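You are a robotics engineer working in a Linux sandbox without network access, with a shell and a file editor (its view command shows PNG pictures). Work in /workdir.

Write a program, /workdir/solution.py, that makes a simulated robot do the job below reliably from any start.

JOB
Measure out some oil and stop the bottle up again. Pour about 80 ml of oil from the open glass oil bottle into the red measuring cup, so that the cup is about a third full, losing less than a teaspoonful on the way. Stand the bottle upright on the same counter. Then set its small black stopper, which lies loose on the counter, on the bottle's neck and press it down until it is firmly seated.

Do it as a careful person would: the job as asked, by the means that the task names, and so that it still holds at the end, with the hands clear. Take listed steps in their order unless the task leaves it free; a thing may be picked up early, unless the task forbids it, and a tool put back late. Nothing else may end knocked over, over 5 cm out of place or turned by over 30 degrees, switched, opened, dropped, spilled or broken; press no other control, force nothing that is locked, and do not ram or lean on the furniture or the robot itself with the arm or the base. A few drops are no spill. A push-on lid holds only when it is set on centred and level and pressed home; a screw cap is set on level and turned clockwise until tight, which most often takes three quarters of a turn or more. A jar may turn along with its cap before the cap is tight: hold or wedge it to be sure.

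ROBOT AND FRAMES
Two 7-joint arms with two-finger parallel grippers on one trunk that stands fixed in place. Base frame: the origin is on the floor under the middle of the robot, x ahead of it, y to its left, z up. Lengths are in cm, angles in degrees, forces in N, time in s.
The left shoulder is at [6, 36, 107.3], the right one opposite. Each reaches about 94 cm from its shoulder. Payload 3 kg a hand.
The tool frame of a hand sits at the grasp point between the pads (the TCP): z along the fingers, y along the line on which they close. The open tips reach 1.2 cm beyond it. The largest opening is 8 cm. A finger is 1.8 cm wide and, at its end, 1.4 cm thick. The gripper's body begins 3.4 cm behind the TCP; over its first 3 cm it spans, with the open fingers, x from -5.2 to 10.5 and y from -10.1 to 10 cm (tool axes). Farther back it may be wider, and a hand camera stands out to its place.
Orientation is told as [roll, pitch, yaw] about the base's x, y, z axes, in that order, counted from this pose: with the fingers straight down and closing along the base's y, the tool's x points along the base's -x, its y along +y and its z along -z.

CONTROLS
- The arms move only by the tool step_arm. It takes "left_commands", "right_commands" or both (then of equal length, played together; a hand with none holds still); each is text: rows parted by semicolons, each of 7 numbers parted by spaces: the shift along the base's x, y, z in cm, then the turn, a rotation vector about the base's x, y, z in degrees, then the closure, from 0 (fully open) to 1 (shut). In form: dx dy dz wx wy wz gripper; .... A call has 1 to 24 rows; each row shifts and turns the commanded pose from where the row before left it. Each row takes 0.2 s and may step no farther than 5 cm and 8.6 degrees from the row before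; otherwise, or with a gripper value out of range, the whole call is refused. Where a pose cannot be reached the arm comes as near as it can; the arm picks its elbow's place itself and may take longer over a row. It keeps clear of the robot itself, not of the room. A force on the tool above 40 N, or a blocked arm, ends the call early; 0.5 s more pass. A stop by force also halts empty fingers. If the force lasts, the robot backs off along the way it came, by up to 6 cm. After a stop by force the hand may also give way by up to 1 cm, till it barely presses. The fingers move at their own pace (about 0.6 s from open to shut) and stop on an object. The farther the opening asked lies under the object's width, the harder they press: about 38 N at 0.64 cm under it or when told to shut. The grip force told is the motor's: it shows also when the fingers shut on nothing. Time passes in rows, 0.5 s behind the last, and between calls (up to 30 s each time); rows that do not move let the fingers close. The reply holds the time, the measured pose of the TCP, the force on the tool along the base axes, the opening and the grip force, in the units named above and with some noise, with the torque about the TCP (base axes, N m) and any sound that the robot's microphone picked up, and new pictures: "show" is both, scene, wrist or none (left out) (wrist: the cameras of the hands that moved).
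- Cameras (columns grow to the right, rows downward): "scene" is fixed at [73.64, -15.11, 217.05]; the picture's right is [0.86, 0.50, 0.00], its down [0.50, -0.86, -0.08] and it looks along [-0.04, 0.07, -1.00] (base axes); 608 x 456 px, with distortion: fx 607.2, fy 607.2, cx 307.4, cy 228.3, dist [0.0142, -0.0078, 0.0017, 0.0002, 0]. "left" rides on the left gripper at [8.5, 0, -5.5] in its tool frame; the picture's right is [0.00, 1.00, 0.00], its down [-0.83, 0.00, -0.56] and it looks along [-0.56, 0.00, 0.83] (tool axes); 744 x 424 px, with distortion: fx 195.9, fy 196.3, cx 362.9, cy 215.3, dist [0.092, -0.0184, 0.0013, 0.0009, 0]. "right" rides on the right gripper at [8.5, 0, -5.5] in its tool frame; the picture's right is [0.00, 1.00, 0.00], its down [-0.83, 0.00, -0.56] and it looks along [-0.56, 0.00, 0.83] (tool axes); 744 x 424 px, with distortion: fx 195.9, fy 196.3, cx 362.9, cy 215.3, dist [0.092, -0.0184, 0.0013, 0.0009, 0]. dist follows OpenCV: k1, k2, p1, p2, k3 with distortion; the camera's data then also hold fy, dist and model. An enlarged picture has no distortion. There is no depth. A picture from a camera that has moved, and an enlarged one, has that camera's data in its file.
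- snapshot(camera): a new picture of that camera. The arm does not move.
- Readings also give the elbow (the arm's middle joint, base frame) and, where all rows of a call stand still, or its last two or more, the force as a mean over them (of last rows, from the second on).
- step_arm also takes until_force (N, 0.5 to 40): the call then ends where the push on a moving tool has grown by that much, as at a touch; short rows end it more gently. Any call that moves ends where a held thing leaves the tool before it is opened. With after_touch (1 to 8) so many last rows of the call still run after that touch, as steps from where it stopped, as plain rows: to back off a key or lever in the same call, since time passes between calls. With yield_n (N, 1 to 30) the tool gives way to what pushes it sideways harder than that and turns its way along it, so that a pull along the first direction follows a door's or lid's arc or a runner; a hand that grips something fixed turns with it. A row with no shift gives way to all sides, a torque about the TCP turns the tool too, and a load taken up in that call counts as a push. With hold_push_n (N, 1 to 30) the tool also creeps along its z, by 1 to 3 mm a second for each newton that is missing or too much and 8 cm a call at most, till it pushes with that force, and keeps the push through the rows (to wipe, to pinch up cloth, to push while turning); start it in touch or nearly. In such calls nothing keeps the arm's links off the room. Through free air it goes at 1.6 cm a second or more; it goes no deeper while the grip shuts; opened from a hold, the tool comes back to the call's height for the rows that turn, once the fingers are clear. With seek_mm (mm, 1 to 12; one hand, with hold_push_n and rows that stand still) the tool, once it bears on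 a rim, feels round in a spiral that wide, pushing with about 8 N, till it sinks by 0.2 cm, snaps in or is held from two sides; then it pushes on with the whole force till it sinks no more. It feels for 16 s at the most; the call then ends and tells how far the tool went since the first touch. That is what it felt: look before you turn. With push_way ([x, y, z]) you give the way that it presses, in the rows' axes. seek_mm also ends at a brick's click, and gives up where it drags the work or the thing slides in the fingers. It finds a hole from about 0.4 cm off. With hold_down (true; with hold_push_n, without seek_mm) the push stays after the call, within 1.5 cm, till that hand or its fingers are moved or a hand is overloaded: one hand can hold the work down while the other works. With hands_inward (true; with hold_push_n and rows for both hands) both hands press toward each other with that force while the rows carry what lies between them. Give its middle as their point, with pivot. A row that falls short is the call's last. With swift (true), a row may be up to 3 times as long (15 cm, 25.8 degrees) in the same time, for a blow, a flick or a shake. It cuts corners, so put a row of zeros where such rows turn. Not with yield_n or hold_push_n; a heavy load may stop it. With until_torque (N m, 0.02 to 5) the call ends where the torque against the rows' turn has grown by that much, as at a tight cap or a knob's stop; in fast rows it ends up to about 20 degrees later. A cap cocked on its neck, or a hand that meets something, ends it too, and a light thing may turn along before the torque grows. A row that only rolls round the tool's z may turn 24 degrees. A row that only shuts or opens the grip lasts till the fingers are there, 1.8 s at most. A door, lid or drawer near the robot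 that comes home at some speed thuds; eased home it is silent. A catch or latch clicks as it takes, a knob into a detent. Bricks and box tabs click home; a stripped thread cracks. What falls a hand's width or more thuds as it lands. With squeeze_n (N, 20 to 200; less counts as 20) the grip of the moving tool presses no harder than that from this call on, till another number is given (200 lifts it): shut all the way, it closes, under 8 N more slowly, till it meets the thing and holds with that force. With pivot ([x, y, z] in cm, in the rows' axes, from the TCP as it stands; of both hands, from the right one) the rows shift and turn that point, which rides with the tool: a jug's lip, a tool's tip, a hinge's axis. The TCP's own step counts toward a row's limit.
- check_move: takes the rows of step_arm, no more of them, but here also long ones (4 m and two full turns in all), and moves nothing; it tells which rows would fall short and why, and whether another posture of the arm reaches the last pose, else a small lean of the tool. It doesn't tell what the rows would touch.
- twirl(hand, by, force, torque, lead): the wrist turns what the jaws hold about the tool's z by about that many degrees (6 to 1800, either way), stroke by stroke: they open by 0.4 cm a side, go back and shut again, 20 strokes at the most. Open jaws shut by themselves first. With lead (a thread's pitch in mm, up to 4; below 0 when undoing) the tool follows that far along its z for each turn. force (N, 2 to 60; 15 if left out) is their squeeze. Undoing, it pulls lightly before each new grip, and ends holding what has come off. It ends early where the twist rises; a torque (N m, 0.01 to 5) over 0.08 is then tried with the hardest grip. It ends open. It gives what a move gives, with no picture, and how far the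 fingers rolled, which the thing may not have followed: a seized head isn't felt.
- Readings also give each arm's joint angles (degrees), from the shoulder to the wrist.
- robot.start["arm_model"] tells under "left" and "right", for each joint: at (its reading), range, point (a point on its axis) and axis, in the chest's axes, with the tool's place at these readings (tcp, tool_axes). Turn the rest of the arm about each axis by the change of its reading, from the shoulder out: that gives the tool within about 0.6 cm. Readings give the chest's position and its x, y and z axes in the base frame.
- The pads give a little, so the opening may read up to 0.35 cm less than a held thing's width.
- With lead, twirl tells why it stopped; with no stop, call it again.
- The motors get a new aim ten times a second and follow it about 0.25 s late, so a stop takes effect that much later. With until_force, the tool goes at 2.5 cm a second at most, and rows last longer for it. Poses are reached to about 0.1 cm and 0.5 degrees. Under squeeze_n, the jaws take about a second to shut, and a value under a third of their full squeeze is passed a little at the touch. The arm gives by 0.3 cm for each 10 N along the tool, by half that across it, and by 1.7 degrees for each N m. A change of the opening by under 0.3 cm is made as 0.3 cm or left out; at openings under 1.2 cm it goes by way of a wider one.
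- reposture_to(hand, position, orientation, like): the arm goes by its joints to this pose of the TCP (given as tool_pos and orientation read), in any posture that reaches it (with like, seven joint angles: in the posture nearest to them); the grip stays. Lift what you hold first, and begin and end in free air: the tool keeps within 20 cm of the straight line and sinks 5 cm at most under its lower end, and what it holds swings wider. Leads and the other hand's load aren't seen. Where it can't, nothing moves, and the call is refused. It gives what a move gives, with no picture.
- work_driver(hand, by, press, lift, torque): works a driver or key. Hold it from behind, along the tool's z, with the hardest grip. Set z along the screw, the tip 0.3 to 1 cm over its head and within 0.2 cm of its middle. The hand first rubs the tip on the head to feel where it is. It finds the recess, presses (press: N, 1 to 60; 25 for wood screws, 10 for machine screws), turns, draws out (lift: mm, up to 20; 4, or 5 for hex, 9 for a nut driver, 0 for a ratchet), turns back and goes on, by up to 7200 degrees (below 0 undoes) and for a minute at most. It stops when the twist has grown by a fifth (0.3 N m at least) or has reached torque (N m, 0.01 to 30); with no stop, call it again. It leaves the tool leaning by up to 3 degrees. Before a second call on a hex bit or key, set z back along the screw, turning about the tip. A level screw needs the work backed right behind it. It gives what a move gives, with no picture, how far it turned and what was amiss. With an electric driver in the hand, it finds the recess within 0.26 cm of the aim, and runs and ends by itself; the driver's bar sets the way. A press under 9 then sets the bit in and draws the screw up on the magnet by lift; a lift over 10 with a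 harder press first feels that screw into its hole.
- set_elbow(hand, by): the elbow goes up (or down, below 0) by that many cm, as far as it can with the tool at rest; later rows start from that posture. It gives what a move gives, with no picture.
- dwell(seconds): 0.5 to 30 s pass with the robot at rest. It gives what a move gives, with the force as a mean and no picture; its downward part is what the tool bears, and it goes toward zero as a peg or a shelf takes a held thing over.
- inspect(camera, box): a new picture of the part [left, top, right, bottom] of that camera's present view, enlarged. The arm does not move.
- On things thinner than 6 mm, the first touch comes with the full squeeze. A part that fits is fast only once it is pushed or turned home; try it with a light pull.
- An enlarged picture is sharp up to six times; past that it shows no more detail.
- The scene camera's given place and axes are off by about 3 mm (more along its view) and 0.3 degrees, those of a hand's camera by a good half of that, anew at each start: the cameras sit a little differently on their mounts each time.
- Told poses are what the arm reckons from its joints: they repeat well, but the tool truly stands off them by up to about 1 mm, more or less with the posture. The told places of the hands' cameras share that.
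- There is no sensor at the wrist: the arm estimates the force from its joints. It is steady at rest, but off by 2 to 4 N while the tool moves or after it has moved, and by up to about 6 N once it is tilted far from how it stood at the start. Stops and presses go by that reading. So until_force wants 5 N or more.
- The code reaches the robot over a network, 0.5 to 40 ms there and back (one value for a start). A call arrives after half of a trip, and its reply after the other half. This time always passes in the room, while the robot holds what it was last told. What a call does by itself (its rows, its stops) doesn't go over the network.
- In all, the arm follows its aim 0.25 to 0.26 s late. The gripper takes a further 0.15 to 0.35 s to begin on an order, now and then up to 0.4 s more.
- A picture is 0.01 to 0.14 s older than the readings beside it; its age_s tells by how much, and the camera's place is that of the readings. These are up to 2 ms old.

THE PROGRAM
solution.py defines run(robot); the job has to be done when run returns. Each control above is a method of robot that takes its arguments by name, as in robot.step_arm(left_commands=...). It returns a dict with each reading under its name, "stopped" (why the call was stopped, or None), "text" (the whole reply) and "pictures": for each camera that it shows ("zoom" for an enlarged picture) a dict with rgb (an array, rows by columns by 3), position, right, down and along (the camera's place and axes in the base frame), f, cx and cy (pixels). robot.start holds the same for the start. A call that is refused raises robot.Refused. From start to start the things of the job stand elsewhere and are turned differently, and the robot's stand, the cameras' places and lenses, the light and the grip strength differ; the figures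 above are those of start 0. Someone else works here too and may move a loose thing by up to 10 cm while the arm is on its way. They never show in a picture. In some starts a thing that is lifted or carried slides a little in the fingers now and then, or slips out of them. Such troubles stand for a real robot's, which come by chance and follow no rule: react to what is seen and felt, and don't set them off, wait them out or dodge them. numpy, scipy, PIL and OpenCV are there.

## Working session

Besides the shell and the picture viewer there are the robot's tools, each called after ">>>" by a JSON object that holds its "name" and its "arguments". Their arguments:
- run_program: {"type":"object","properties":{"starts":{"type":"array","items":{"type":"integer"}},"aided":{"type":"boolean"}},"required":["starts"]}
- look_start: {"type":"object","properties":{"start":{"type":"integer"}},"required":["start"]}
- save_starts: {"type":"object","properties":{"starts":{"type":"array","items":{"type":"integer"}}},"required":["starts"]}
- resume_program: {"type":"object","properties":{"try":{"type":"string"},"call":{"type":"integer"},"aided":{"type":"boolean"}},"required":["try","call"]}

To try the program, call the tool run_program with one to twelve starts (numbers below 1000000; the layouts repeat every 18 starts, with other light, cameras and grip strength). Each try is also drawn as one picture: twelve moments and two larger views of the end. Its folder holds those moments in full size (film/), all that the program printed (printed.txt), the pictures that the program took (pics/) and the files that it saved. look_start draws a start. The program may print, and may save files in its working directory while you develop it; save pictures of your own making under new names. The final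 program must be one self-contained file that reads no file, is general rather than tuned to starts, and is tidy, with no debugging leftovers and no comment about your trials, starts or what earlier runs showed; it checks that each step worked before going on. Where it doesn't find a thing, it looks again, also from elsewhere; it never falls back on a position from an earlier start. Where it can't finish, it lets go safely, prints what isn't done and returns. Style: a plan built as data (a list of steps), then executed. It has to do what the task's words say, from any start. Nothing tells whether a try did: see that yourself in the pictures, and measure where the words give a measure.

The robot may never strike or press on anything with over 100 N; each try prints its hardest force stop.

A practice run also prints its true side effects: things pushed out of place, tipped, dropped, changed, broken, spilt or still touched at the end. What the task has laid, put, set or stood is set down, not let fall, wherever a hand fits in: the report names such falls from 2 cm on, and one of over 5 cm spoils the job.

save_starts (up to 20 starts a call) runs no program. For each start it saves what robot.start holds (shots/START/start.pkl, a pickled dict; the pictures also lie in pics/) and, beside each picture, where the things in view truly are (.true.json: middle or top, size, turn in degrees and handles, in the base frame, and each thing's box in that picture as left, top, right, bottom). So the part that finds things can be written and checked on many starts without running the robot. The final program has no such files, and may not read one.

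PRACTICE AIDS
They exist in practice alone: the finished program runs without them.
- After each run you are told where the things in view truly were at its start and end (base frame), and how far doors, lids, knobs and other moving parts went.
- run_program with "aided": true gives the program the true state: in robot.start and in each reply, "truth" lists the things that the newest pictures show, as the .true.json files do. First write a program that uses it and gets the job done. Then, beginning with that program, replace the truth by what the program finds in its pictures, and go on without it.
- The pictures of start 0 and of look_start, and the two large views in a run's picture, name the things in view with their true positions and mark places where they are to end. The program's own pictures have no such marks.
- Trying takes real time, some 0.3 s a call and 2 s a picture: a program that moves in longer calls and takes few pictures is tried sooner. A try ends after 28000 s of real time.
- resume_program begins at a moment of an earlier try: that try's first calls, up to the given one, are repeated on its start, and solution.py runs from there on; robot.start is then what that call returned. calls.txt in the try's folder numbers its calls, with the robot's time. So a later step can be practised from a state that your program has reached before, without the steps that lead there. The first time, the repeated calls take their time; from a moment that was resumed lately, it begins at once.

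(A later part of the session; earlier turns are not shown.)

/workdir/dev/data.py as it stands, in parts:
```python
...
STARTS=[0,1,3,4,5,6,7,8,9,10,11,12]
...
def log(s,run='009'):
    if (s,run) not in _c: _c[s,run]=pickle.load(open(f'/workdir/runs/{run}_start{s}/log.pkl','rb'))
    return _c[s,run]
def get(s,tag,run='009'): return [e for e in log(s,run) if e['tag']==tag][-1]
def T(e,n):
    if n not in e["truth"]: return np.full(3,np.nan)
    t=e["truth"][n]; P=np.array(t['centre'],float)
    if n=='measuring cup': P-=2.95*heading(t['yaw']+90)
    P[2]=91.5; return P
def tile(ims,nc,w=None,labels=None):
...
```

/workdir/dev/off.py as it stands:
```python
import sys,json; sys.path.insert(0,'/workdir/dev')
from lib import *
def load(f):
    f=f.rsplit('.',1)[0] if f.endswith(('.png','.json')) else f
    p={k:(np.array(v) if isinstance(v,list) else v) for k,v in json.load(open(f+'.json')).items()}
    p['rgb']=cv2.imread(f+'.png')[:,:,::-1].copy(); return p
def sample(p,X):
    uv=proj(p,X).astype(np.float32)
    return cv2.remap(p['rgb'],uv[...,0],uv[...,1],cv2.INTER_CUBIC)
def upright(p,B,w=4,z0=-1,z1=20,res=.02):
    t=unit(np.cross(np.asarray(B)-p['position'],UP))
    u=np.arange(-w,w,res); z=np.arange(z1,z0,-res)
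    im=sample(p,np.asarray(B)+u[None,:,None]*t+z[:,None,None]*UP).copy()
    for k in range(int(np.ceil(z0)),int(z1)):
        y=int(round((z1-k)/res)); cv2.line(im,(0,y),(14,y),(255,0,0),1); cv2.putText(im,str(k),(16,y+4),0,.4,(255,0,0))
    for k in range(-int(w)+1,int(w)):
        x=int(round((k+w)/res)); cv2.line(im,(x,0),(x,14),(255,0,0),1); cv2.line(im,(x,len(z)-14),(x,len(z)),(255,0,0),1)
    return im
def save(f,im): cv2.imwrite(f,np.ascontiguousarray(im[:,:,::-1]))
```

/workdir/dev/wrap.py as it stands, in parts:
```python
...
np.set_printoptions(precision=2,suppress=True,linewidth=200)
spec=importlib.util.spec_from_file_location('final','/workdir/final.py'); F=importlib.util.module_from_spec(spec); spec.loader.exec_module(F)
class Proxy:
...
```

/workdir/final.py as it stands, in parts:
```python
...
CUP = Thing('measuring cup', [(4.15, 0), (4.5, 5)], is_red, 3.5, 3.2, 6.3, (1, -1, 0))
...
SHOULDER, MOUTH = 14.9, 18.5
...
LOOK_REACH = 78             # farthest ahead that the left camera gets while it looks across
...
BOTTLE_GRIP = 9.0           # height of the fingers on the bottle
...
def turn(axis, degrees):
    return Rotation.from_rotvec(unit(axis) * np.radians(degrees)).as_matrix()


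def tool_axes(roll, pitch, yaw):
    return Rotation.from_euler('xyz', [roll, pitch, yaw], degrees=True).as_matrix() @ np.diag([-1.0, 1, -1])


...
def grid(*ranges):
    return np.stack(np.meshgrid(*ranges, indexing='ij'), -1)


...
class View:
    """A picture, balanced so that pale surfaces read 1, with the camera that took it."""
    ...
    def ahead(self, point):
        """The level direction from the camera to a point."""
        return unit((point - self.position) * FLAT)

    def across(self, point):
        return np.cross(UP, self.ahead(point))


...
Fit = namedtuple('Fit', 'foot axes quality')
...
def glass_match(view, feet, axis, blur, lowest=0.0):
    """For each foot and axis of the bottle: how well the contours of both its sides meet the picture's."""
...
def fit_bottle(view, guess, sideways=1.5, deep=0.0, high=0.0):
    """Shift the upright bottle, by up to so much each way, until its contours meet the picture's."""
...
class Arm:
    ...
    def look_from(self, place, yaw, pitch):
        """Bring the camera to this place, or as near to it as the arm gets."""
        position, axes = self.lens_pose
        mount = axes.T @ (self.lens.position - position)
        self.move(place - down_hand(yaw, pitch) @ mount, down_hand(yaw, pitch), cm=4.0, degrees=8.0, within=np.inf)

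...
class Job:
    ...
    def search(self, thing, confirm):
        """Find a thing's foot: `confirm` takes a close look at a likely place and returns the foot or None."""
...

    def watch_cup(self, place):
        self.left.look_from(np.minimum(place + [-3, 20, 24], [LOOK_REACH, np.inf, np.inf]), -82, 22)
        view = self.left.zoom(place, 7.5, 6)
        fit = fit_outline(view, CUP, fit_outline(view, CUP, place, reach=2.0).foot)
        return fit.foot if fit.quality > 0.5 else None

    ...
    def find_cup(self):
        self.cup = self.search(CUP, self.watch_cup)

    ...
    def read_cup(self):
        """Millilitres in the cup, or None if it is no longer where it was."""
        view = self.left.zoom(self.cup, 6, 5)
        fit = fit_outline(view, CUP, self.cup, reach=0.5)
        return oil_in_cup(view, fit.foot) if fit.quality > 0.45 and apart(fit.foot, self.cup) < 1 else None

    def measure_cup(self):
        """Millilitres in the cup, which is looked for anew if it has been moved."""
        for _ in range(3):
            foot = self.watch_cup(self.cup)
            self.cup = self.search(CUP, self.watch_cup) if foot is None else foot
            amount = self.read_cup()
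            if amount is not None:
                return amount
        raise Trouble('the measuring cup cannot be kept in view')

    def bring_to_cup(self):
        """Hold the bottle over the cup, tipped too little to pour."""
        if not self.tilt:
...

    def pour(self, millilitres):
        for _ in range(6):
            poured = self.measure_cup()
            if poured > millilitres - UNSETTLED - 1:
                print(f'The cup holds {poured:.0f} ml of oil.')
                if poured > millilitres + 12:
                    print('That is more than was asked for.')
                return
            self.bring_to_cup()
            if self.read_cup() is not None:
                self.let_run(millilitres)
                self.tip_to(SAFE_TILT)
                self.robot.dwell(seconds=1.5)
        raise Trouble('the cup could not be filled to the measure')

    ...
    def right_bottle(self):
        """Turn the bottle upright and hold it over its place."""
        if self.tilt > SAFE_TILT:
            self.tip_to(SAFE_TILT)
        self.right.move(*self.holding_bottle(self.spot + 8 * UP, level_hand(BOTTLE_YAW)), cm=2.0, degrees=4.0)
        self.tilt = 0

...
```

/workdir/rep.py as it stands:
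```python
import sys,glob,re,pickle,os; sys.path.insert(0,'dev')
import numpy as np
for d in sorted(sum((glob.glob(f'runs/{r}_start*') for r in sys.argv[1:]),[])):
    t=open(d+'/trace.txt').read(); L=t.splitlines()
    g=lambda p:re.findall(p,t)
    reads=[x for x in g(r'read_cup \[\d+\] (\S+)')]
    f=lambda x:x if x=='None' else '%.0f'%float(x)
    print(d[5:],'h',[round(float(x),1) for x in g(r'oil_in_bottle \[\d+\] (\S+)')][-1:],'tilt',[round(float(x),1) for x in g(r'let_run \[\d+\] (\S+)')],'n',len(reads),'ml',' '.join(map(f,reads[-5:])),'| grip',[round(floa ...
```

```bash
cd /workdir; python - <<'E'
s=open('final.py').read()
def rep(a,b,n=1):
    global s
    assert s.count(a)==n,(a,s.count(a))
    s=s.replace(a,b)
rep('''            foot = self.watch_cup(self.cup)
            self.cup = self.search(CUP, self.watch_cup) if foot is None else foot
            amount = self.read_cup()
            if amount is not None:
                return amount
''','''            amount = self.read_cup()
            if amount is not None:
                return amount
            if self.tilt:
                self.right_bottle()
            self.find_cup()
''')
rep('''    def watch_cup(self, place):
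        self.left.look_from(np.minimum(place + [-3, 20, 24], [LOOK_REACH, np.inf, np.inf]), -82, 22)
''','''    def look_into_cup(self, place):
        self.left.look_from(np.minimum(place + [-3, 20, 24], [LOOK_REACH, np.inf, np.inf]), -82, 22)

    def watch_cup(self, place):
        self.look_into_cup(place)
''')
rep('''    def pour(self, millilitres):
''','''    def pour(self, millilitres):
        self.look_into_cup(self.cup)
''')
open('final.py','w').write(s)
E
python -c "import final"
```

```text
(no output)
```

>>> {"name": "run_program", "arguments": {"starts": [2013,2018,2023,2026,2027,2028,2029,2030,2031,2032,2033,2034], "aided": true}}

```text
start 2013: the program ran to its end; ended at 133 s after 159 calls; force stops 0; side effects: none; picture: runs/015_start2013/film.png
truly, at the start (base frame, cm): oil bottle middle [72.1, -11.1, 100.7], turned 0.0 degrees; measuring cup middle [85.2, 13.9, 94.0], turned -105.0 degrees; right counter top [95.0, -25.0, 91.5], turned -90.0 degrees; oil bottle stopper middle [74.5, 1.0, 92.6], turned -90.0 degrees
truly, at the end (base frame, cm): oil bottle middle [76.6, -9.5, 100.7], turned 0.0 degrees; measuring cup middle [85.2, 13.9, 94.0], turned -105.0 degrees; right counter top [95.0, -25.0, 91.5], turned -90.0 degrees; oil bottle stopper middle [76.6, -9.5, 111.1], turned -8.0 degrees; pepper mill top middle [100.0, 14.7, 102.7], turned to -0.0 degrees (shut 0.0, open 360.0)
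truly, parts that move: pepper mill top turns from 0 (shut) to 360 (open) degrees: -0 at the start, -0 to -0 on the way, -0 at the end; salt mill top turns from 0 (shut) to 360 (open) degrees: -0 at the start, -0 to -0 on the way, -0 at the end; front right burner knob turns from 0 (shut) to 270 (open) degrees: 0 at the start, 0 to 0 on the way, 0 at the end
The cup holds 79 ml of oil.
The oil is measured out and the bottle is stopped up.

start 2018: the program ran to its end; ended at 132 s after 163 calls; force stops 0; side effects: none; picture: runs/015_start2018/film.png
truly, at the start (base frame, cm): oil bottle middle [78.5, -14.5, 100.7], turned -140.0 degrees; measuring cup middle [77.2, 11.5, 94.0], turned 90.0 degrees; right counter top [90.0, -30.0, 91.5], turned -90.0 degrees; oil bottle stopper middle [69.2, -4.0, 92.6], turned -90.0 degrees
truly, at the end (base frame, cm): oil bottle middle [78.9, -14.5, 100.7], turned -134.0 degrees; measuring cup middle [77.2, 11.5, 94.0], turned 90.0 degrees; right counter top [90.0, -30.0, 91.5], turned -90.0 degrees; oil bottle stopper middle [78.9, -14.5, 111.1], turned -68.0 degrees; pepper mill top middle [94.7, 9.7, 102.7], turned to -0.0 degrees (shut 0.0, open 360.0); salt mill top middle [94.4, 3.6, 102.7], turned to -0.0 degrees (shut 0.0, open 360.0)
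truly, parts that move: pepper mill top turns from 0 (shut) to 360 (open) degrees: -0 at the start, -0 to -0 on the way, -0 at the end; salt mill top turns from 0 (shut) to 360 (open) degrees: -0 at the start, -0 to -0 on the way, -0 at the end; front right burner knob turns from 0 (shut) to 270 (open) degrees: 0 at the start, 0 to 0 on the way, 0 at the end
The cup holds 81 ml of oil.
The oil is measured out and the bottle is stopped up.

start 2023: the program ran to its end; ended at 164 s after 190 calls; force stops 0; side effects: none; picture: runs/015_start2023/film.png
truly, at the start (base frame, cm): oil bottle middle [88.5, -16.2, 100.7], turned -25.0 degrees; measuring cup middle [81.2, 9.7, 94.0], turned 85.0 degrees; right counter top [95.0, -30.0, 91.5], turned -90.0 degrees; oil bottle stopper middle [73.2, -4.0, 92.6], turned -90.0 degrees
truly, at the end (base frame, cm): oil bottle middle [79.7, -14.3, 100.7], turned -31.0 degrees; measuring cup middle [81.2, 9.7, 94.0], turned 85.0 degrees; right counter top [95.0, -30.0, 91.5], turned -90.0 degrees; oil bottle stopper middle [79.7, -14.3, 111.1], turned -40.0 degrees
truly, parts that move: pepper mill top turns from 0 (shut) to 360 (open) degrees: -0 at the start, -0 to -0 on the way, -0 at the end; salt mill top turns from 0 (shut) to 360 (open) degrees: -0 at the start, -0 to -0 on the way, -0 at the end; front right burner knob turns from 0 (shut) to 270 (open) degrees: 0 at the start, 0 to 0 on the way, 0 at the end
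Could not take the oil bottle: the oil bottle has slid in the fingers.
The cup holds 82 ml of oil.
The oil is measured out and the bottle is stopped up.

start 2026: the program ran to its end; ended at 130 s after 155 calls; force stops 0; side effects: none; picture: runs/015_start2026/film.png
truly, at the start (base frame, cm): oil bottle middle [73.1, -12.5, 100.7], turned 18.0 degrees; measuring cup middle [74.3, 11.1, 94.0], turned -100.0 degrees; right counter top [90.0, -30.0, 91.5], turned -90.0 degrees; oil bottle stopper middle [67.6, -4.0, 92.6], turned -90.0 degrees; tea towel middle [86.0, -32.8, 91.8], its own corners [[69.3, -21.4, 91.6], [69.5, -21.9, 91.8], [70.1, -21.8, 91.9], [70.6, -21.8, 92.1]], 27% lying open
truly, at the end (base frame, cm): oil bottle middle [73.6, -12.4, 100.7], turned 19.0 degrees; measuring cup middle [74.3, 11.1, 94.0], turned -100.0 degrees; right counter top [90.0, -30.0, 91.5], turned -90.0 degrees; oil bottle stopper middle [73.6, -12.4, 111.1], turned -31.0 degrees; pepper mill top middle [93.1, 9.7, 102.7], turned to -0.0 degrees (shut 0.0, open 360.0); salt mill top middle [92.8, 3.6, 102.7], turned to 0.0 degrees (shut 0.0, open 360.0); pepper mill middle [93.1, 9.7, 95.9], turned -90.0 degrees
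truly, parts that move: pepper mill top turns from 0 (shut) to 360 (open) degrees: -0 at the start, -0 to -0 on the way, -0 at the end; salt mill top turns from 0 (shut) to 360 (open) degrees: 0 at the start, 0 to 0 on the way, 0 at the end
The cup holds 79 ml of oil.
The oil is measured out and the bottle is stopped up.

start 2027: the program ran to its end; ended at 195 s after 206 calls; force stops 0; side effects: none; picture: runs/015_start2027/film.png
truly, at the start (base frame, cm): oil bottle middle [78.4, -17.2, 100.7], turned 67.0 degrees; measuring cup middle [72.9, 8.9, 94.0], turned -105.0 degrees; right counter top [85.0, -30.0, 91.5], turned -90.0 degrees; tea towel middle [81.0, -32.8, 91.8], its own corners [[64.3, -21.4, 91.6], [64.5, -21.9, 91.8], [65.1, -21.8, 91.9], [65.6, -21.8, 92.1]], 27% lying open; oil bottle stopper middle [62.2, -4.0, 92.6], turned -90.0 degrees; pepper mill top middle [87.7, 9.7, 102.7], turned to -0.0 degrees (shut 0.0, open 360.0); salt mill top middle [87.4, 3.6, 102.7], turned to -0.0 degrees (shut 0.0, open 360.0); small cup middle [75.2, -0.5, 93.8], turned -90.0 degrees
truly, at the end (base frame, cm): oil bottle middle [77.9, -14.2, 100.7], turned 67.0 degrees; measuring cup middle [72.9, 8.9, 94.0], turned -105.0 degrees; right counter top [85.0, -30.0, 91.5], turned -90.0 degrees; oil bottle stopper middle [77.9, -14.2, 111.1], turned -99.0 degrees; pepper mill top middle [87.7, 9.7, 102.7], turned to -0.0 degrees (shut 0.0, open 360.0); salt mill top middle [87.4, 3.6, 102.7], turned to -0.0 degrees (shut 0.0, open 360.0); pepper mill middle [87.7, 9.7, 95.9], turned -90.0 degrees; small cup middle [75.2, -0.5, 93.8], turned -90.0 degrees; salt mill middle [87.4, 3.6, 95.9], turned -90.0 degrees; canister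 lid middle [94.5, -0.4, 110.1], turned -90.0 degrees
truly, parts that move: pepper mill top turns from 0 (shut) to 360 (open) degrees: -0 at the start, -0 to -0 on the way, -0 at the end; salt mill top turns from 0 (shut) to 360 (open) degrees: -0 at the start, -0 to -0 on the way, -0 at the end; front right burner knob turns from 0 (shut) to 270 (open) degrees: 0 at the start, 0 to 0 on the way, 0 at the end
Could not pour 80 ml of oil into the cup: the oil bottle has slid in the fingers.
The cup holds 80 ml of oil.
The oil is measured out and the bottle is stopped up.

start 2028: the program ran to its end; ended at 134 s after 160 calls; force stops 0; side effects: none; picture: runs/015_start2028/film.png
truly, at the start (base frame, cm): oil bottle middle [90.3, -20.9, 100.7], turned 151.0 degrees; measuring cup middle [77.5, 3.9, 94.0], turned -105.0 degrees; right counter top [90.0, -35.0, 91.5], turned -90.0 degrees
truly, at the end (base frame, cm): oil bottle middle [80.8, -19.4, 100.7], turned 149.0 degrees; measuring cup middle [77.5, 3.9, 94.0], turned -105.0 degrees; right counter top [90.0, -35.0, 91.5], turned -90.0 degrees; oil bottle stopper middle [80.8, -19.4, 111.1], turned -98.0 degrees; pepper mill top middle [92.3, 4.7, 102.7], turned to -0.0 degrees (shut 0.0, open 360.0)
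truly, parts that move: pepper mill top turns from 0 (shut) to 360 (open) degrees: -0 at the start, -0 to -0 on the way, -0 at the end; salt mill top turns from 0 (shut) to 360 (open) degrees: -0 at the start, -0 to -0 on the way, -0 at the end
The cup holds 79 ml of oil.
The oil is measured out and the bottle is stopped up.

start 2029: the program ran to its end; ended at 134 s after 163 calls; force stops 0; side effects: none; picture: runs/015_start2029/film.png
truly, at the start (base frame, cm): oil bottle middle [81.1, -14.0, 100.7], turned -66.0 degrees; measuring cup middle [82.7, 7.8, 94.0], turned -105.0 degrees; right counter top [90.0, -30.0, 91.5], turned -90.0 degrees
truly, at the end (base frame, cm): oil bottle middle [79.6, -14.3, 100.7], turned -66.0 degrees; measuring cup middle [82.7, 7.8, 94.0], turned -105.0 degrees; right counter top [90.0, -30.0, 91.5], turned -90.0 degrees; oil bottle stopper middle [79.6, -14.3, 111.1], turned -48.0 degrees; pepper mill top middle [97.5, 8.6, 102.7], turned to 0.0 degrees (shut 0.0, open 360.0)
truly, parts that move: pepper mill top turns from 0 (shut) to 360 (open) degrees: 0 at the start, 0 to 0 on the way, 0 at the end; salt mill top turns from 0 (shut) to 360 (open) degrees: 0 at the start, 0 to 0 on the way, 0 at the end; front right burner knob turns from 0 (shut) to 270 (open) degrees: 0 at the start, 0 to 0 on the way, 0 at the end; back right burner knob turns from 0 (shut) to 270 (open) degrees: 0 at the start, 0 to 0 on the way, 0 at the end
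The cup holds 79 ml of oil.
The oil is measured out and the bottle is stopped up.

start 2030: the program ran to its end; ended at 139 s after 181 calls; force stops 0; side effects: none; picture: runs/015_start2030/film.png
truly, at the start (base frame, cm): oil bottle middle [88.3, -17.6, 100.7], turned -71.0 degrees; measuring cup middle [73.7, 8.9, 94.0], turned -105.0 degrees; right counter top [85.0, -30.0, 91.5], turned -90.0 degrees; oil bottle stopper middle [63.0, -4.0, 92.6], turned -90.0 degrees; tea towel middle [81.0, -32.8, 91.8], its own corners [[64.3, -21.4, 91.6], [64.5, -21.9, 91.8], [65.2, -21.8, 91.9], [65.6, -21.8, 92.1]], 27% lying open
truly, at the end (base frame, cm): oil bottle middle [79.7, -14.6, 100.7], turned -71.0 degrees; measuring cup middle [73.7, 8.9, 94.0], turned -105.0 degrees; right counter top [85.0, -30.0, 91.5], turned -90.0 degrees; oil bottle stopper middle [79.7, -14.6, 111.1], turned -94.0 degrees; pepper mill top middle [88.5, 9.7, 102.7], turned to -0.0 degrees (shut 0.0, open 360.0); salt mill top middle [88.2, 3.6, 102.7], turned to -0.0 degrees (shut 0.0, open 360.0); pepper mill middle [88.5, 9.7, 95.9], turned -90.0 degrees; small cup middle [76.0, -0.5, 93.8], turned -90.0 degrees; salt mill middle [88.2, 3.6, 95.9], turned -90.0 degrees
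truly, parts that move: pepper mill top turns from 0 (shut) to 360 (open) degrees: -0 at the start, -0 to -0 on the way, -0 at the end; salt mill top turns from 0 (shut) to 360 (open) degrees: -0 at the start, -0 to -0 on the way, -0 at the end; front right burner knob turns from 0 (shut) to 270 (open) degrees: 0 at the start, 0 to 0 on the way, 0 at the end
The cup holds 81 ml of oil.
The oil is measured out and the bottle is stopped up.

start 2031: the program ran to its end; ended at 147 s after 181 calls; force stops 0; side effects: none; picture: runs/015_start2031/film.png
truly, at the start (base frame, cm): oil bottle middle [72.1, -11.1, 100.7], turned 0.0 degrees; measuring cup middle [85.2, 13.9, 94.0], turned -105.0 degrees; right counter top [95.0, -25.0, 91.5], turned -90.0 degrees
truly, at the end (base frame, cm): oil bottle middle [77.0, -9.7, 100.7], turned -3.0 degrees; measuring cup middle [85.2, 13.9, 94.0], turned -105.0 degrees; right counter top [95.0, -25.0, 91.5], turned -90.0 degrees; oil bottle stopper middle [77.0, -9.7, 111.1], turned -8.0 degrees; pepper mill top middle [100.0, 14.7, 102.7], turned to -0.0 degrees (shut 0.0, open 360.0)
truly, parts that move: pepper mill top turns from 0 (shut) to 360 (open) degrees: -0 at the start, -0 to -0 on the way, -0 at the end; salt mill top turns from 0 (shut) to 360 (open) degrees: -0 at the start, -0 to -0 on the way, -0 at the end; front right burner knob turns from 0 (shut) to 270 (open) degrees: 0 at the start, 0 to 0 on the way, 0 at the end
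The cup holds 80 ml of oil.
The oil is measured out and the bottle is stopped up.

start 2032: the program ran to its end; ended at 131 s after 162 calls; force stops 0; side effects: none; picture: runs/015_start2032/film.png
truly, at the start (base frame, cm): oil bottle middle [72.1, -17.0, 100.7], turned -23.0 degrees; measuring cup middle [71.6, 11.0, 94.0], turned -97.0 degrees; right counter top [85.0, -30.0, 91.5], turned -90.0 degrees; oil bottle stopper middle [61.6, -4.0, 92.6], turned -90.0 degrees; tea towel middle [81.0, -32.8, 91.8], its own corners [[64.3, -21.4, 91.6], [64.5, -21.9, 91.8], [65.2, -21.8, 91.9], [65.6, -21.8, 92.1]], 27% lying open
truly, at the end (base frame, cm): oil bottle middle [72.2, -14.6, 100.7], turned -30.0 degrees; measuring cup middle [71.6, 11.0, 94.0], turned -97.0 degrees; right counter top [85.0, -30.0, 91.5], turned -90.0 degrees; oil bottle stopper middle [72.2, -14.6, 111.1], turned -67.0 degrees; pepper mill top middle [87.1, 9.7, 102.7], turned to -0.0 degrees (shut 0.0, open 360.0); salt mill top middle [86.8, 3.6, 102.7], turned to -0.0 degrees (shut 0.0, open 360.0); pepper mill middle [87.1, 9.7, 95.9], turned -90.0 degrees; small cup middle [74.6, -0.5, 93.8], turned -90.0 degrees; salt mill middle [86.8, 3.6, 95.9], turned -90.0 degrees; canister lid middle [93.9, -0.4, 110.1], turned -90.0 degrees
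truly, parts that move: pepper mill top turns from 0 (shut) to 360 (open) degrees: -0 at the start, -0 to -0 on the way, -0 at the end; salt mill top turns from 0 (shut) to 360 (open) degrees: -0 at the start, -0 to -0 on the way, -0 at the end
The cup holds 80 ml of oil.
The oil is measured out and the bottle is stopped up.

start 2033: the program ran to its end; ended at 137 s after 174 calls; force stops 0; side effects: none; picture: runs/015_start2033/film.png
truly, at the start (base frame, cm): oil bottle middle [80.0, -14.0, 100.7], turned -94.0 degrees; measuring cup middle [71.8, 8.9, 94.0], turned -105.0 degrees; right counter top [85.0, -30.0, 91.5], turned -90.0 degrees; tea towel middle [81.0, -32.8, 91.8], its own corners [[64.3, -21.4, 91.6], [64.5, -21.9, 91.8], [65.1, -21.8, 91.9], [65.6, -21.8, 92.1]], 27% lying open; oil bottle stopper middle [61.1, -4.0, 92.6], turned -90.0 degrees; pepper mill top middle [86.6, 9.7, 102.7], turned to -0.0 degrees (shut 0.0, open 360.0); small cup middle [74.1, -0.5, 93.8], turned -90.0 degrees; canister lid middle [93.4, -0.4, 110.1], turned -90.0 degrees; salt mill top middle [86.3, 3.6, 102.7], turned to -0.0 degrees (shut 0.0, open 360.0); toaster cancel button middle [82.5, -53.0, 95.3], slid to -0.0 (shut 0.0, open 0.2)
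truly, at the end (base frame, cm): oil bottle middle [79.4, -13.9, 100.7], turned -94.0 degrees; measuring cup middle [71.8, 8.9, 94.0], turned -105.0 degrees; right counter top [85.0, -30.0, 91.5], turned -90.0 degrees; oil bottle stopper middle [79.4, -13.9, 111.1], turned -84.0 degrees; pepper mill top middle [86.6, 9.7, 102.7], turned to -0.0 degrees (shut 0.0, open 360.0); salt mill top middle [86.3, 3.6, 102.7], turned to -0.0 degrees (shut 0.0, open 360.0); pepper mill middle [86.6, 9.7, 95.9], turned -90.0 degrees; small cup middle [74.1, -0.5, 93.8], turned -90.0 degrees; salt mill middle [86.3, 3.6, 95.9], turned -90.0 degrees; canister lid middle [93.4, -0.4, 110.1], turned -90.0 degrees
truly, parts that move: pepper mill top turns from 0 (shut) to 360 (open) degrees: -0 at the start, -0 to -0 on the way, -0 at the end; salt mill top turns from 0 (shut) to 360 (open) degrees: -0 at the start, -0 to -0 on the way, -0 at the end; toaster cancel button slides from 0 (shut) to 2 (open) mm: -0 at the start, -0 to -0 on the way, -0 at the end
The cup holds 81 ml of oil.
The oil is measured out and the bottle is stopped up.

start 2034: the program ran to its end; ended at 132 s after 162 calls; force stops 0; side effects: none; picture: runs/015_start2034/film.png
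truly, at the start (base frame, cm): oil bottle middle [74.1, -15.1, 100.7], turned 68.0 degrees; measuring cup middle [82.1, 8.9, 94.0], turned -105.0 degrees; right counter top [95.0, -30.0, 91.5], turned -90.0 degrees; pepper mill top middle [96.9, 9.7, 102.7], turned to -0.0 degrees (shut 0.0, open 360.0)
truly, at the end (base frame, cm): oil bottle middle [76.7, -14.5, 100.7], turned 68.0 degrees; measuring cup middle [82.1, 8.9, 94.0], turned -105.0 degrees; right counter top [95.0, -30.0, 91.5], turned -90.0 degrees; oil bottle stopper middle [76.7, -14.5, 111.1], turned -32.0 degrees; pepper mill top middle [96.9, 9.7, 102.7], turned to -0.0 degrees (shut 0.0, open 360.0)
truly, parts that move: pepper mill top turns from 0 (shut) to 360 (open) degrees: -0 at the start, -0 to -0 on the way, -0 at the end; salt mill top turns from 0 (shut) to 360 (open) degrees: -0 at the start, -0 to -0 on the way, -0 at the end; pan cupboard door turns from 0 (shut) to 100 (open) degrees: 0 at the start, 0 to 0 on the way, 0 at the end
The cup holds 79 ml of oil.
The oil is measured out and the bottle is stopped up.
```

```bash
cd /workdir; python rep.py 015 | cut -c1-170; sed -n '/ 5\.[23]. F/,$p' runs/015_start2027/trace.txt | head -42 | cut -c1-150; echo; sed -n '/ 5\.[23]. F/,$p' runs/015_start2023/trace.txt | head -14 | cut -c1-150
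```

```text
015_start2013 h [12.1] tilt [] n 40 ml 65 66 68 74 79 | grip [-8.9, -8.9, -8.8] srch 3 looks 4 steps 9 ['snap']
015_start2018 h [12.0] tilt [] n 45 ml 68 68 73 74 81 | grip [-8.8, -9.0, -9.0] srch 3 looks 2 steps 9 ['snap']
015_start2023 h [12.2] tilt [] n 45 ml 69 70 73 75 82 | grip [-13.1, -8.8, -8.8, -8.9] srch 4 looks 2 steps 10 ['snap']
015_start2026 h [12.2] tilt [] n 41 ml 64 68 71 74 79 | grip [-8.7, -8.6, -8.8] srch 3 looks 2 steps 9 ['snap']
015_start2027 h [11.6] tilt [] n 42 ml 67 68 71 73 80 | grip [-9.6, -13.2, -9.7, -9.7, -9.7] srch 5 looks 2 steps 11 ['snap']
015_start2028 h [12.1] tilt [] n 42 ml 66 67 69 74 79 | grip [-8.8, -8.8, -8.9] srch 3 looks 3 steps 9 ['snap']
015_start2029 h [12.0] tilt [] n 44 ml 67 68 68 73 79 | grip [-8.9, -9.1, -9.0] srch 3 looks 2 steps 9 ['snap']
015_start2030 h [12.4] tilt [] n 48 ml 72 73 73 74 81 | grip [-8.6, -8.7, -8.5] srch 3 looks 6 steps 9 ['snap']
015_start2031 h [12.1] tilt [] n 42 ml 68 72 72 74 80 | grip [-8.9, -8.9, -8.8] srch 4 looks 8 steps 9 ['snap']
015_start2032 h [12.1] tilt [] n 43 ml 68 72 70 74 80 | grip [-8.8, -8.8, -8.9] srch 3 looks 3 steps 9 ['snap']
015_start2033 h [12.0] tilt [] n 49 ml 68 72 72 74 81 | grip [-9.1, -9.2, -9.3] srch 3 looks 3 steps 9 ['snap']
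015_start2034 h [12.2] tilt [] n 43 ml 68 70 72 74 79 | grip [-8.6, -8.7, -8.7] srch 3 looks 3 steps 9 ['snap']
    39 32.9 right [79.08, -17.04, 100.97] 5.31 F [1.2, -2.2, 3.0]  
      truth oil bottle [78.4, -17.0, 108.7] 1
    40 34.7 right [79.05, -17.02, 108.83] 5.31 F [0.4, 0.2, -2.3]  
   fit_held_bottle [25] (array([-9.59, -0.  ,  0.42]), 0.36)
STEP pour 80 ml of oil into the cup
    42 36.3 left [68.12, 20.21, 113.9] 8.0 F [2.3, -0.8, 1.7]  
   read_cup [26] 0.0
      truth oil bottle [63.9, -17.0, 108.7] 1
    44 38.5 right [64.59, -17.04, 108.87] 5.31 F [-0.4, 0.8, -1.1]  
      truth oil bottle [65.1, 2.9, 106.5] 52
    45 42.0 right [65.72, 3.08, 106.17] 5.31 F [0.3, -1.3, -1.9]  
   fit_held_bottle [27] (array([-13.18,  -0.  ,   2.09]), 0.23)
      truth oil bottle [78.6, -14.3, 113.2] 7
    47 46.2 right [79.31, -14.39, 113.31] 5.3 F [-0.9, 1.0, -0.6]  
      truth oil bottle [78.6, -14.3, 108.4] 6
    48 51.6 right [79.28, -14.41, 108.51] 5.3 F [1.0, 0.1, -1.0]  
      truth oil bottle [78.6, -14.4, 103.6] 6
    49 56.9 right [79.29, -14.46, 103.71] 5.3 F [0.7, 0.9, -0.5]  
      truth oil bottle [78.6, -14.3, 101.0] 6
    50 60.8 right [79.25, -14.36, 101.05] 5.3 F [0.1, 0.1, 1.7]  stopped in row 17 (right hand): the force on the tool changed by as much as was asked
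    51 61.9 right [79.23, -14.36, 101.06] 5.6 F [-0.4, 0.3, 2.6]  
    52 63.0 right [79.21, -14.36, 101.06] 5.9 F [-0.4, 0.3, 2.6]  
    53 64.5 right [79.29, -14.37, 101.07] 6.4 F [-0.2, 0.1, 3.2]  
    54 66.1 right [79.27, -14.37, 101.07] 8.0 F [0.0, 0.0, 2.6]  
      truth oil bottle [77.6, -14.3, 100.7] 0
    55 67.4 right [71.39, -13.79, 101.04] 8.0 F [1.4, 0.3, 2.8]  
    56 71.0 right [49.98, -21.94, 127.01] 8.0 F [0.1, 0.1, 1.2]  
STEP take the oil bottle
    57 72.1 right [49.95, -21.91, 127.03] 8.0 F [-0.2, 0.1, 1.6]  
    58 73.2 right [50.05, -22.05, 127.04] 8.0 F [-0.2, 0.0, 1.3]  
    59 74.4 right [50.05, -22.02, 127.05] 8.0 F [0.0, 0.1, 1.3]  
   likely_places [30] [array([ 78.09, -15.  ,  91.95])]
    63 76.0 right [49.93, -12.49, 126.98] 8.0 F [-0.1, -0.8, 2.4]  
   fit_bottle [31] (array([ 78.17, -14.14,  91.95]), 0.51)
   choose_spot [32] [ 78.17 -14.14  91.95]
    66 78.8 right [62.23, -12.8, 101.0] 8.0 F [-0.5, 0.8, 2.6]  
   fit_bottle [33] (array([ 78.  , -14.1 ,  91.95]), 0.48)
   oil_in_bottle [33] 11.360000000000008
    68 80.3 right [69.0, -13.32, 100.92] 8.0 F [0.1, -2.0, 2.2]  
   fit_bottle [34] (array([ 77.54, -14.11,  91.95]), 0.47)
   oil_in_bottle [34] 11.56000000000001
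    70 81.4 right [72.15, -13.71, 100.91] 8.0 F [0.1, 1.3, 2.2]  

    23 19.4 right [88.62, -16.02, 100.29] 5.35 F [0.8, -2.4, 3.9]  
      truth oil bottle [88.5, -15.9, 104.9] 0
    24 21.6 right [88.68, -16.01, 108.23] 5.28 F [0.5, -0.9, -1.2]  
   fit_held_bottle [16] (array([-13.07,  -0.  ,   1.15]), 0.3)
      truth oil bottle [88.6, -15.9, 100.8] 0
    26 27.6 right [88.74, -15.98, 104.06] 5.28 F [0.9, -0.7, 1.4]  stopped in row 24 (right hand): the force on the tool changed by as much as was ask
    27 28.7 right [88.71, -15.99, 104.08] 5.57 F [0.9, -0.5, 3.8]  
    28 29.9 right [88.7, -15.98, 104.07] 5.87 F [1.0, -0.5, 3.8]  
    29 31.1 right [88.7, -15.98, 104.07] 6.38 F [0.9, -0.5, 3.9]  
    30 32.6 right [88.7, -15.98, 104.07] 7.96 F [0.9, -0.5, 3.8]  
    31 34.0 right [80.75, -15.31, 103.99] 7.96 F [2.5, -1.0, 3.8]  
    32 37.7 right [49.98, -22.03, 127.03] 7.96 F [0.6, 0.1, 3.1]  
STEP take the oil bottle
    33 38.8 right [49.98, -22.0, 127.01] 7.96 F [0.5, 0.3, 3.2]  
```

```bash
cd /workdir; sed -n 8,45p runs/015_start2027/trace.txt | grep -v right | cut -c1-120; grep -E "likely|fit_bottle|see_stopper|STEP" runs/015_start2031/trace.txt | tail -42 | cut -c1-120; cat > t9.py <<'E'
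import sys; sys.path.insert(0,'dev')
from data import *
L=log(2027,'015'); M=log(2023,'015')
ims=[e['pic']['rgb'][:,200:540] for e in (L[25],L[27],M[16])]
save('v/a.png',tile(ims,4,500))
E
python t9.py
```

```text
STEP take the oil bottle
   likely_places [9] [array([ 78.73, -17.55,  91.95])]
   fit_bottle [10] (array([ 78.77, -17.01,  91.95]), 0.52)
   choose_spot [11] [ 78.77 -14.26  91.95]
   fit_bottle [12] (array([ 79.42, -17.05,  91.95]), 0.44)
   oil_in_bottle [12] 11.160000000000007
   fit_bottle [13] (array([ 78.73, -17.02,  91.95]), 0.41)
   oil_in_bottle [13] 11.360000000000008
   fit_bottle [14] (array([ 78.74, -16.96,  91.95]), 0.36)
   fit_bottle [15] (array([ 79.92, -17.23,  91.95]), 0.0)
   likely_places [18] [array([ 78.73, -17.55,  91.95])]
   fit_bottle [19] (array([ 78.78, -16.99,  91.95]), 0.51)
   choose_spot [20] [ 79.78 -14.49  91.95]
   fit_bottle [21] (array([ 79.13, -17.03,  91.95]), 0.42)
   oil_in_bottle [21] 11.120000000000008
   fit_bottle [22] (array([ 79.07, -17.05,  91.95]), 0.44)
   oil_in_bottle [22] 11.240000000000009
   fit_bottle [23] (array([ 78.84, -17.06,  91.95]), 0.38)
   fit_bottle [24] (array([ 80.04, -17.16,  91.95]), 0.2)
      truth oil bottle [78.4, -17.0, 100.8] 1
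      truth oil bottle [78.4, -17.0, 108.7] 1
   fit_bottle [12] (array([ 71.82, -11.03,  91.57]), 0.48)
   fit_bottle [13] (array([ 71.82, -11.  ,  91.57]), 0.44)
   fit_bottle [14] (array([ 71.93, -11.08,  91.57]), 0.48)
   fit_bottle [15] (array([ 71.94, -11.03,  91.57]), 0.48)
STEP pour 80 ml of oil into the cup
STEP stand the bottle upright
   fit_bottle [61] (array([76.67, -9.49, 91.57]), 0.49)
STEP take the stopper
   likely_places [64] [array([74.45,  0.91, 91.57]), array([85.  , 15.45, 91.57]), array([47.18, 48.91, 91.57])]
   see_stopper [65] [74.48  1.14 91.55]
   see_stopper [66] [74.44  1.12 91.55]
   see_stopper [67] [74.45  1.12 91.59]
STEP set the stopper on the neck
   fit_bottle [68] (array([77.15, -9.31, 91.11]), 0.3)
   fit_bottle [69] (array([77.24, -9.55, 91.11]), 0.47)
   see_stopper_over_neck [69] (array([ 0.24, -0.12,  0.  ]), np.float64(0.5878954617275737))
   fit_bottle [70] (array([77.21, -9.56, 91.58]), 0.34)
   fit_bottle [71] (array([77.21, -9.56, 91.58]), 0.46)
   see_stopper_over_neck [71] (array([-0.08,  0.  ,  0.  ]), np.float64(3.7610660619037257))
   fit_bottle [72] (array([77.2 , -9.56, 91.14]), 0.34)
   fit_bottle [73] (array([77.2 , -9.57, 91.14]), 0.47)
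   see_stopper_over_neck [73] (array([ 0.06, -0.01,  0.  ]), np.float64(-3.3664012606379723))
   fit_bottle [74] (array([77.2 , -9.57, 91.52]), 0.32)
   fit_bottle [75] (array([77.19, -9.57, 91.52]), 0.46)
   see_stopper_over_neck [75] (array([-0.03,  0.01,  0.  ]), np.float64(0.2832493023042799))
   fit_bottle [76] (array([77.18, -9.57, 91.12]), 0.33)
   fit_bottle [77] (array([77.18, -9.57, 91.12]), 0.49)
   see_stopper_over_neck [77] (array([-0.05, -0.  ,  0.  ]), np.float64(-0.22165958530824711))
   fit_bottle [78] (array([77.19, -9.57, 91.51]), 0.33)
   see_stopper_over_neck [78] None
   likely_places [81] [array([76.82, -9.91, 91.57])]
   fit_bottle [82] (array([77.26, -9.74, 91.57]), 0.35)
   fit_bottle [83] (array([77.25, -9.75, 91.62]), 0.37)
   fit_bottle [84] (array([77.19, -9.56, 91.62]), 0.44)
   see_stopper_over_neck [84] (array([-0.1 ,  0.16,  0.  ]), np.float64(0.3462487787630851))
   fit_bottle [85] (array([77.19, -9.56, 91.62]), 0.35)
   fit_bottle [86] (array([77.19, -9.56, 91.62]), 0.48)
   see_stopper_over_neck [86] (array([0.04, 0.01, 0.  ]), np.float64(0.16996060945042404))
STEP press the stopper home
STEP let go of the stopper
STEP see that the bottle stands stopped up
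   fit_bottle [87] (array([77.18, -9.56, 91.62]), 0.35)
```

View /workdir/v/a.png

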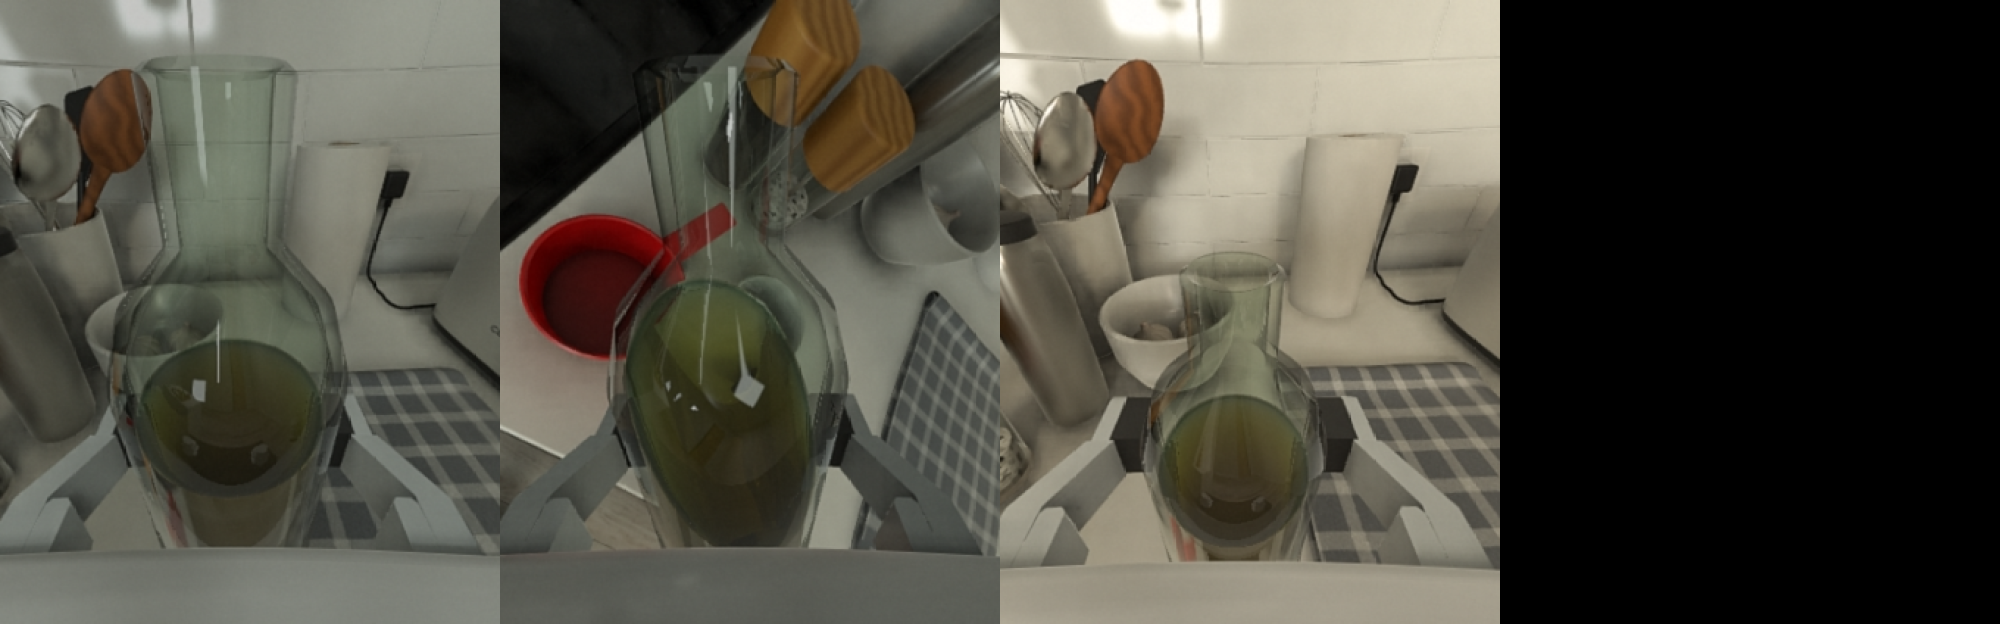

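```bash
cd /workdir; cat > t10.py <<'E'
import sys,glob; sys.path.insert(0,'dev')
from data import *
import final as F, time
from multiprocessing import Pool
def one(d):
    L=pickle.load(open(d+'/log.pkl','rb')); rng=np.random.default_rng(len(L))
    S=[e for e in L if 'reach_round_bottle' in e['tag']][:4]; o=[]
    for e in S:
        v=F.View(e['pic']); P=T(S[0],'oil bottle'); a=v.ahead(P); l=v.across(P)
        g=P+rng.uniform(-.5,.5)*a+rng.uniform(-.2,.2)*l; dz=rng.uniform(-.45,.45)
        f0=F.fit_bottle(v,g,.5,1.2); f1=F.fit_bottle(v,g+dz*F.UP,.5,1.2); f2=F.fit_bottle(v,g+dz*F.UP,.5,1.2,.7)
        o.append([(f0.foot-P)@a,(f1.foot-P)@a,(f2.foot-P)@a,f2.foot[2]-91.5,f0.quality,f1.quality,f2.quality])
    return o
with Pool(2) as p: E=np.array([o for o in p.map(one,sorted(glob.glob('runs/01[235]_*'))) if len(o)==4])
for k,n in enumerate((16,9,5.5,0)): print(n,'mean',E[:,k].mean(0),'sd',E[:,k].std(0),'\n     min',E[:,k].min(0),'max',E[:,k].max(0))
E
time python t10.py
```

```text
16 mean [0.17 0.23 0.23 0.1  0.53 0.52 0.54] sd [0.37 0.39 0.37 0.14 0.04 0.04 0.03] 
     min [-0.4  -0.36 -0.36 -0.1   0.46  0.42  0.47] max [0.94 1.   1.   0.37 0.59 0.59 0.59]
9 mean [0.04 0.05 0.02 0.06 0.5  0.49 0.51] sd [0.25 0.29 0.25 0.2  0.05 0.06 0.05] 
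     min [-0.42 -0.48 -0.48 -0.33  0.4   0.37  0.41] max [0.51 0.62 0.5  0.49 0.6  0.57 0.6 ]
5.5 mean [0.07 0.08 0.07 0.06 0.49 0.47 0.5 ] sd [0.23 0.23 0.24 0.15 0.04 0.05 0.04] 
     min [-0.28 -0.22 -0.29 -0.26  0.38  0.35  0.42] max [0.47 0.59 0.64 0.34 0.55 0.56 0.56]
0 mean [0.19 0.17 0.14 0.05 0.34 0.33 0.36] sd [0.23 0.25 0.19 0.16 0.06 0.07 0.06] 
     min [-0.15 -0.21 -0.21 -0.27  0.23  0.2   0.26] max [0.79 0.84 0.5  0.4  0.49 0.47 0.49]
real	0m42.190s
user	1m11.014s
sys	0m7.234s
```

```bash
cd /workdir; cat > t8.py <<'E'
import sys,glob; sys.path.insert(0,'dev')
from data import *
import final as F, time
from final import grid,glass_match,Fit,MOUTH,SHOULDER,BOTTLE_GRIP,turn
from multiprocessing import Pool
def fit(view, position, axes, stages, grip):
    def pose(shoulder, side, depth, lean):
        axis = np.stack([np.cos(lean), np.zeros_like(lean), np.sin(lean)], -1)
        return np.stack([shoulder, side, depth + shoulder * np.tan(lean)], -1) - SHOULDER * axis, axis
    best = np.array([SHOULDER - grip, 0, 0, 0])
    for spans, counts, blur, lowest in stages:
        trials = best + grid(*(np.linspace(-span, span, count) for span, count in zip(spans, counts))).reshape(-1, 4)
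        foot, axis = pose(*trials.T)
        match = glass_match(view, position + foot @ axes.T, axis @ axes.T, blur, lowest)-1.5*trials[:,3]**2-.03*trials[:,2]**2
        best = trials[match.argmax()]
    return Fit(pose(*best)[0] * [1, 0, 1], turn(np.array([0, 1, 0]), -np.degrees(best[3])), match.max())
S=[get(s,t) for s in STARTS for t in ('lift','tilted','back')]
for d in sorted(glob.glob('runs/01[235]*')): S+=[e for e in pickle.load(open(d+'/log.pkl','rb')) if '_grip' in e['tag'] and e['read']['right_opening']>5]
S=[e for k,e in enumerate(S) if k%2==0 or k>len(S)-38]
def test(a):
    lo,nd,nl=a
    st=(((1.2, 0.35, 1.0, 0.2), (11, 13, nd, nl), 2.0, lo),((0.4, 0.06, 0.45, 0.09), (7, 5, 9, 9), 1.4, 5),((0.1, 0.03, 0.15, 0.03), (5, 5, 5, 5), 1.0, 5))
    E=[]; t=time.time()
    for e in S:
        r=e['read']; A=F.tool_axes(*r['right_orientation']); P=np.array(r['right_tool_pos']); c=np.array(e['truth']['oil bottle']['centre']); v=F.View(e['pic'])
        fs=[fit(v,P,A,st,g) for g in (9.4,12)]; f=max(fs,key=lambda f:f.quality); q=A.T@(c-P)
        ax=A@f.axes[:,0]; m=P+A@f.foot+18.5*ax
        E.append([*(A.T@(m-c-9.25*A[:,0])),np.degrees((A.T@ax)[2]),fs[0].quality,fs[1].quality,q[0]])
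    E=np.array(E); k=E[:,6]>-2
    return f'{a} n {len(E)} {(time.time()-t)/len(E):.1f}s rms {np.sqrt((E[:,[0,2,3]]**2).mean(0))} max {np.abs(E[:,[0,2,3]]).max(0)} near q {np.sort(E[k,4])[:4]} far q {np.sort(E[k,5])[-4:]} margin {np.sort(E[k,4]-E[k,5])[:4]} slid {E[~k]}'
with Pool(2) as p:
    for o in p.imap(test,[(9,7,7),(9,13,7),(5,13,7),(11,13,5)]): print(o,flush=True)
E
timeout 570 python t8.py
```

```text
(9, 7, 7) n 85 0.9s rms [0.16 0.29 1.14] max [0.52 1.32 3.82] near q [0.34 0.34 0.36 0.36] far q [0.36 0.37 0.37 0.44] margin [0.04 0.08 0.08 0.09] slid [[-0.52  0.09  0.5  -2.58  0.15  0.29 -3.33]]
(9, 13, 7) n 85 1.2s rms [0.16 0.28 1.33] max [0.52 1.32 6.81] near q [0.34 0.34 0.35 0.35] far q [0.37 0.37 0.38 0.39] margin [0.08 0.08 0.09 0.09] slid [[-0.52  0.09  0.5  -2.58  0.15  0.29 -3.33]]
(5, 13, 7) n 85 1.7s rms [0.17 0.28 1.33] max [0.54 1.32 7.19] near q [0.34 0.35 0.36 0.36] far q [0.39 0.39 0.4  0.44] margin [0.03 0.04 0.04 0.05] slid [[-0.54  0.09  0.56 -2.53  0.2   0.29 -3.33]]
(11, 13, 5) n 85 0.9s rms [0.16 0.29 1.12] max [0.52 1.13 3.86] near q [0.34 0.35 0.35 0.36] far q [0.37 0.37 0.38 0.39] margin [0.03 0.04 0.08 0.08] slid [[-0.52  0.09  0.5  -2.58  0.11  0.29 -3.33]]
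```

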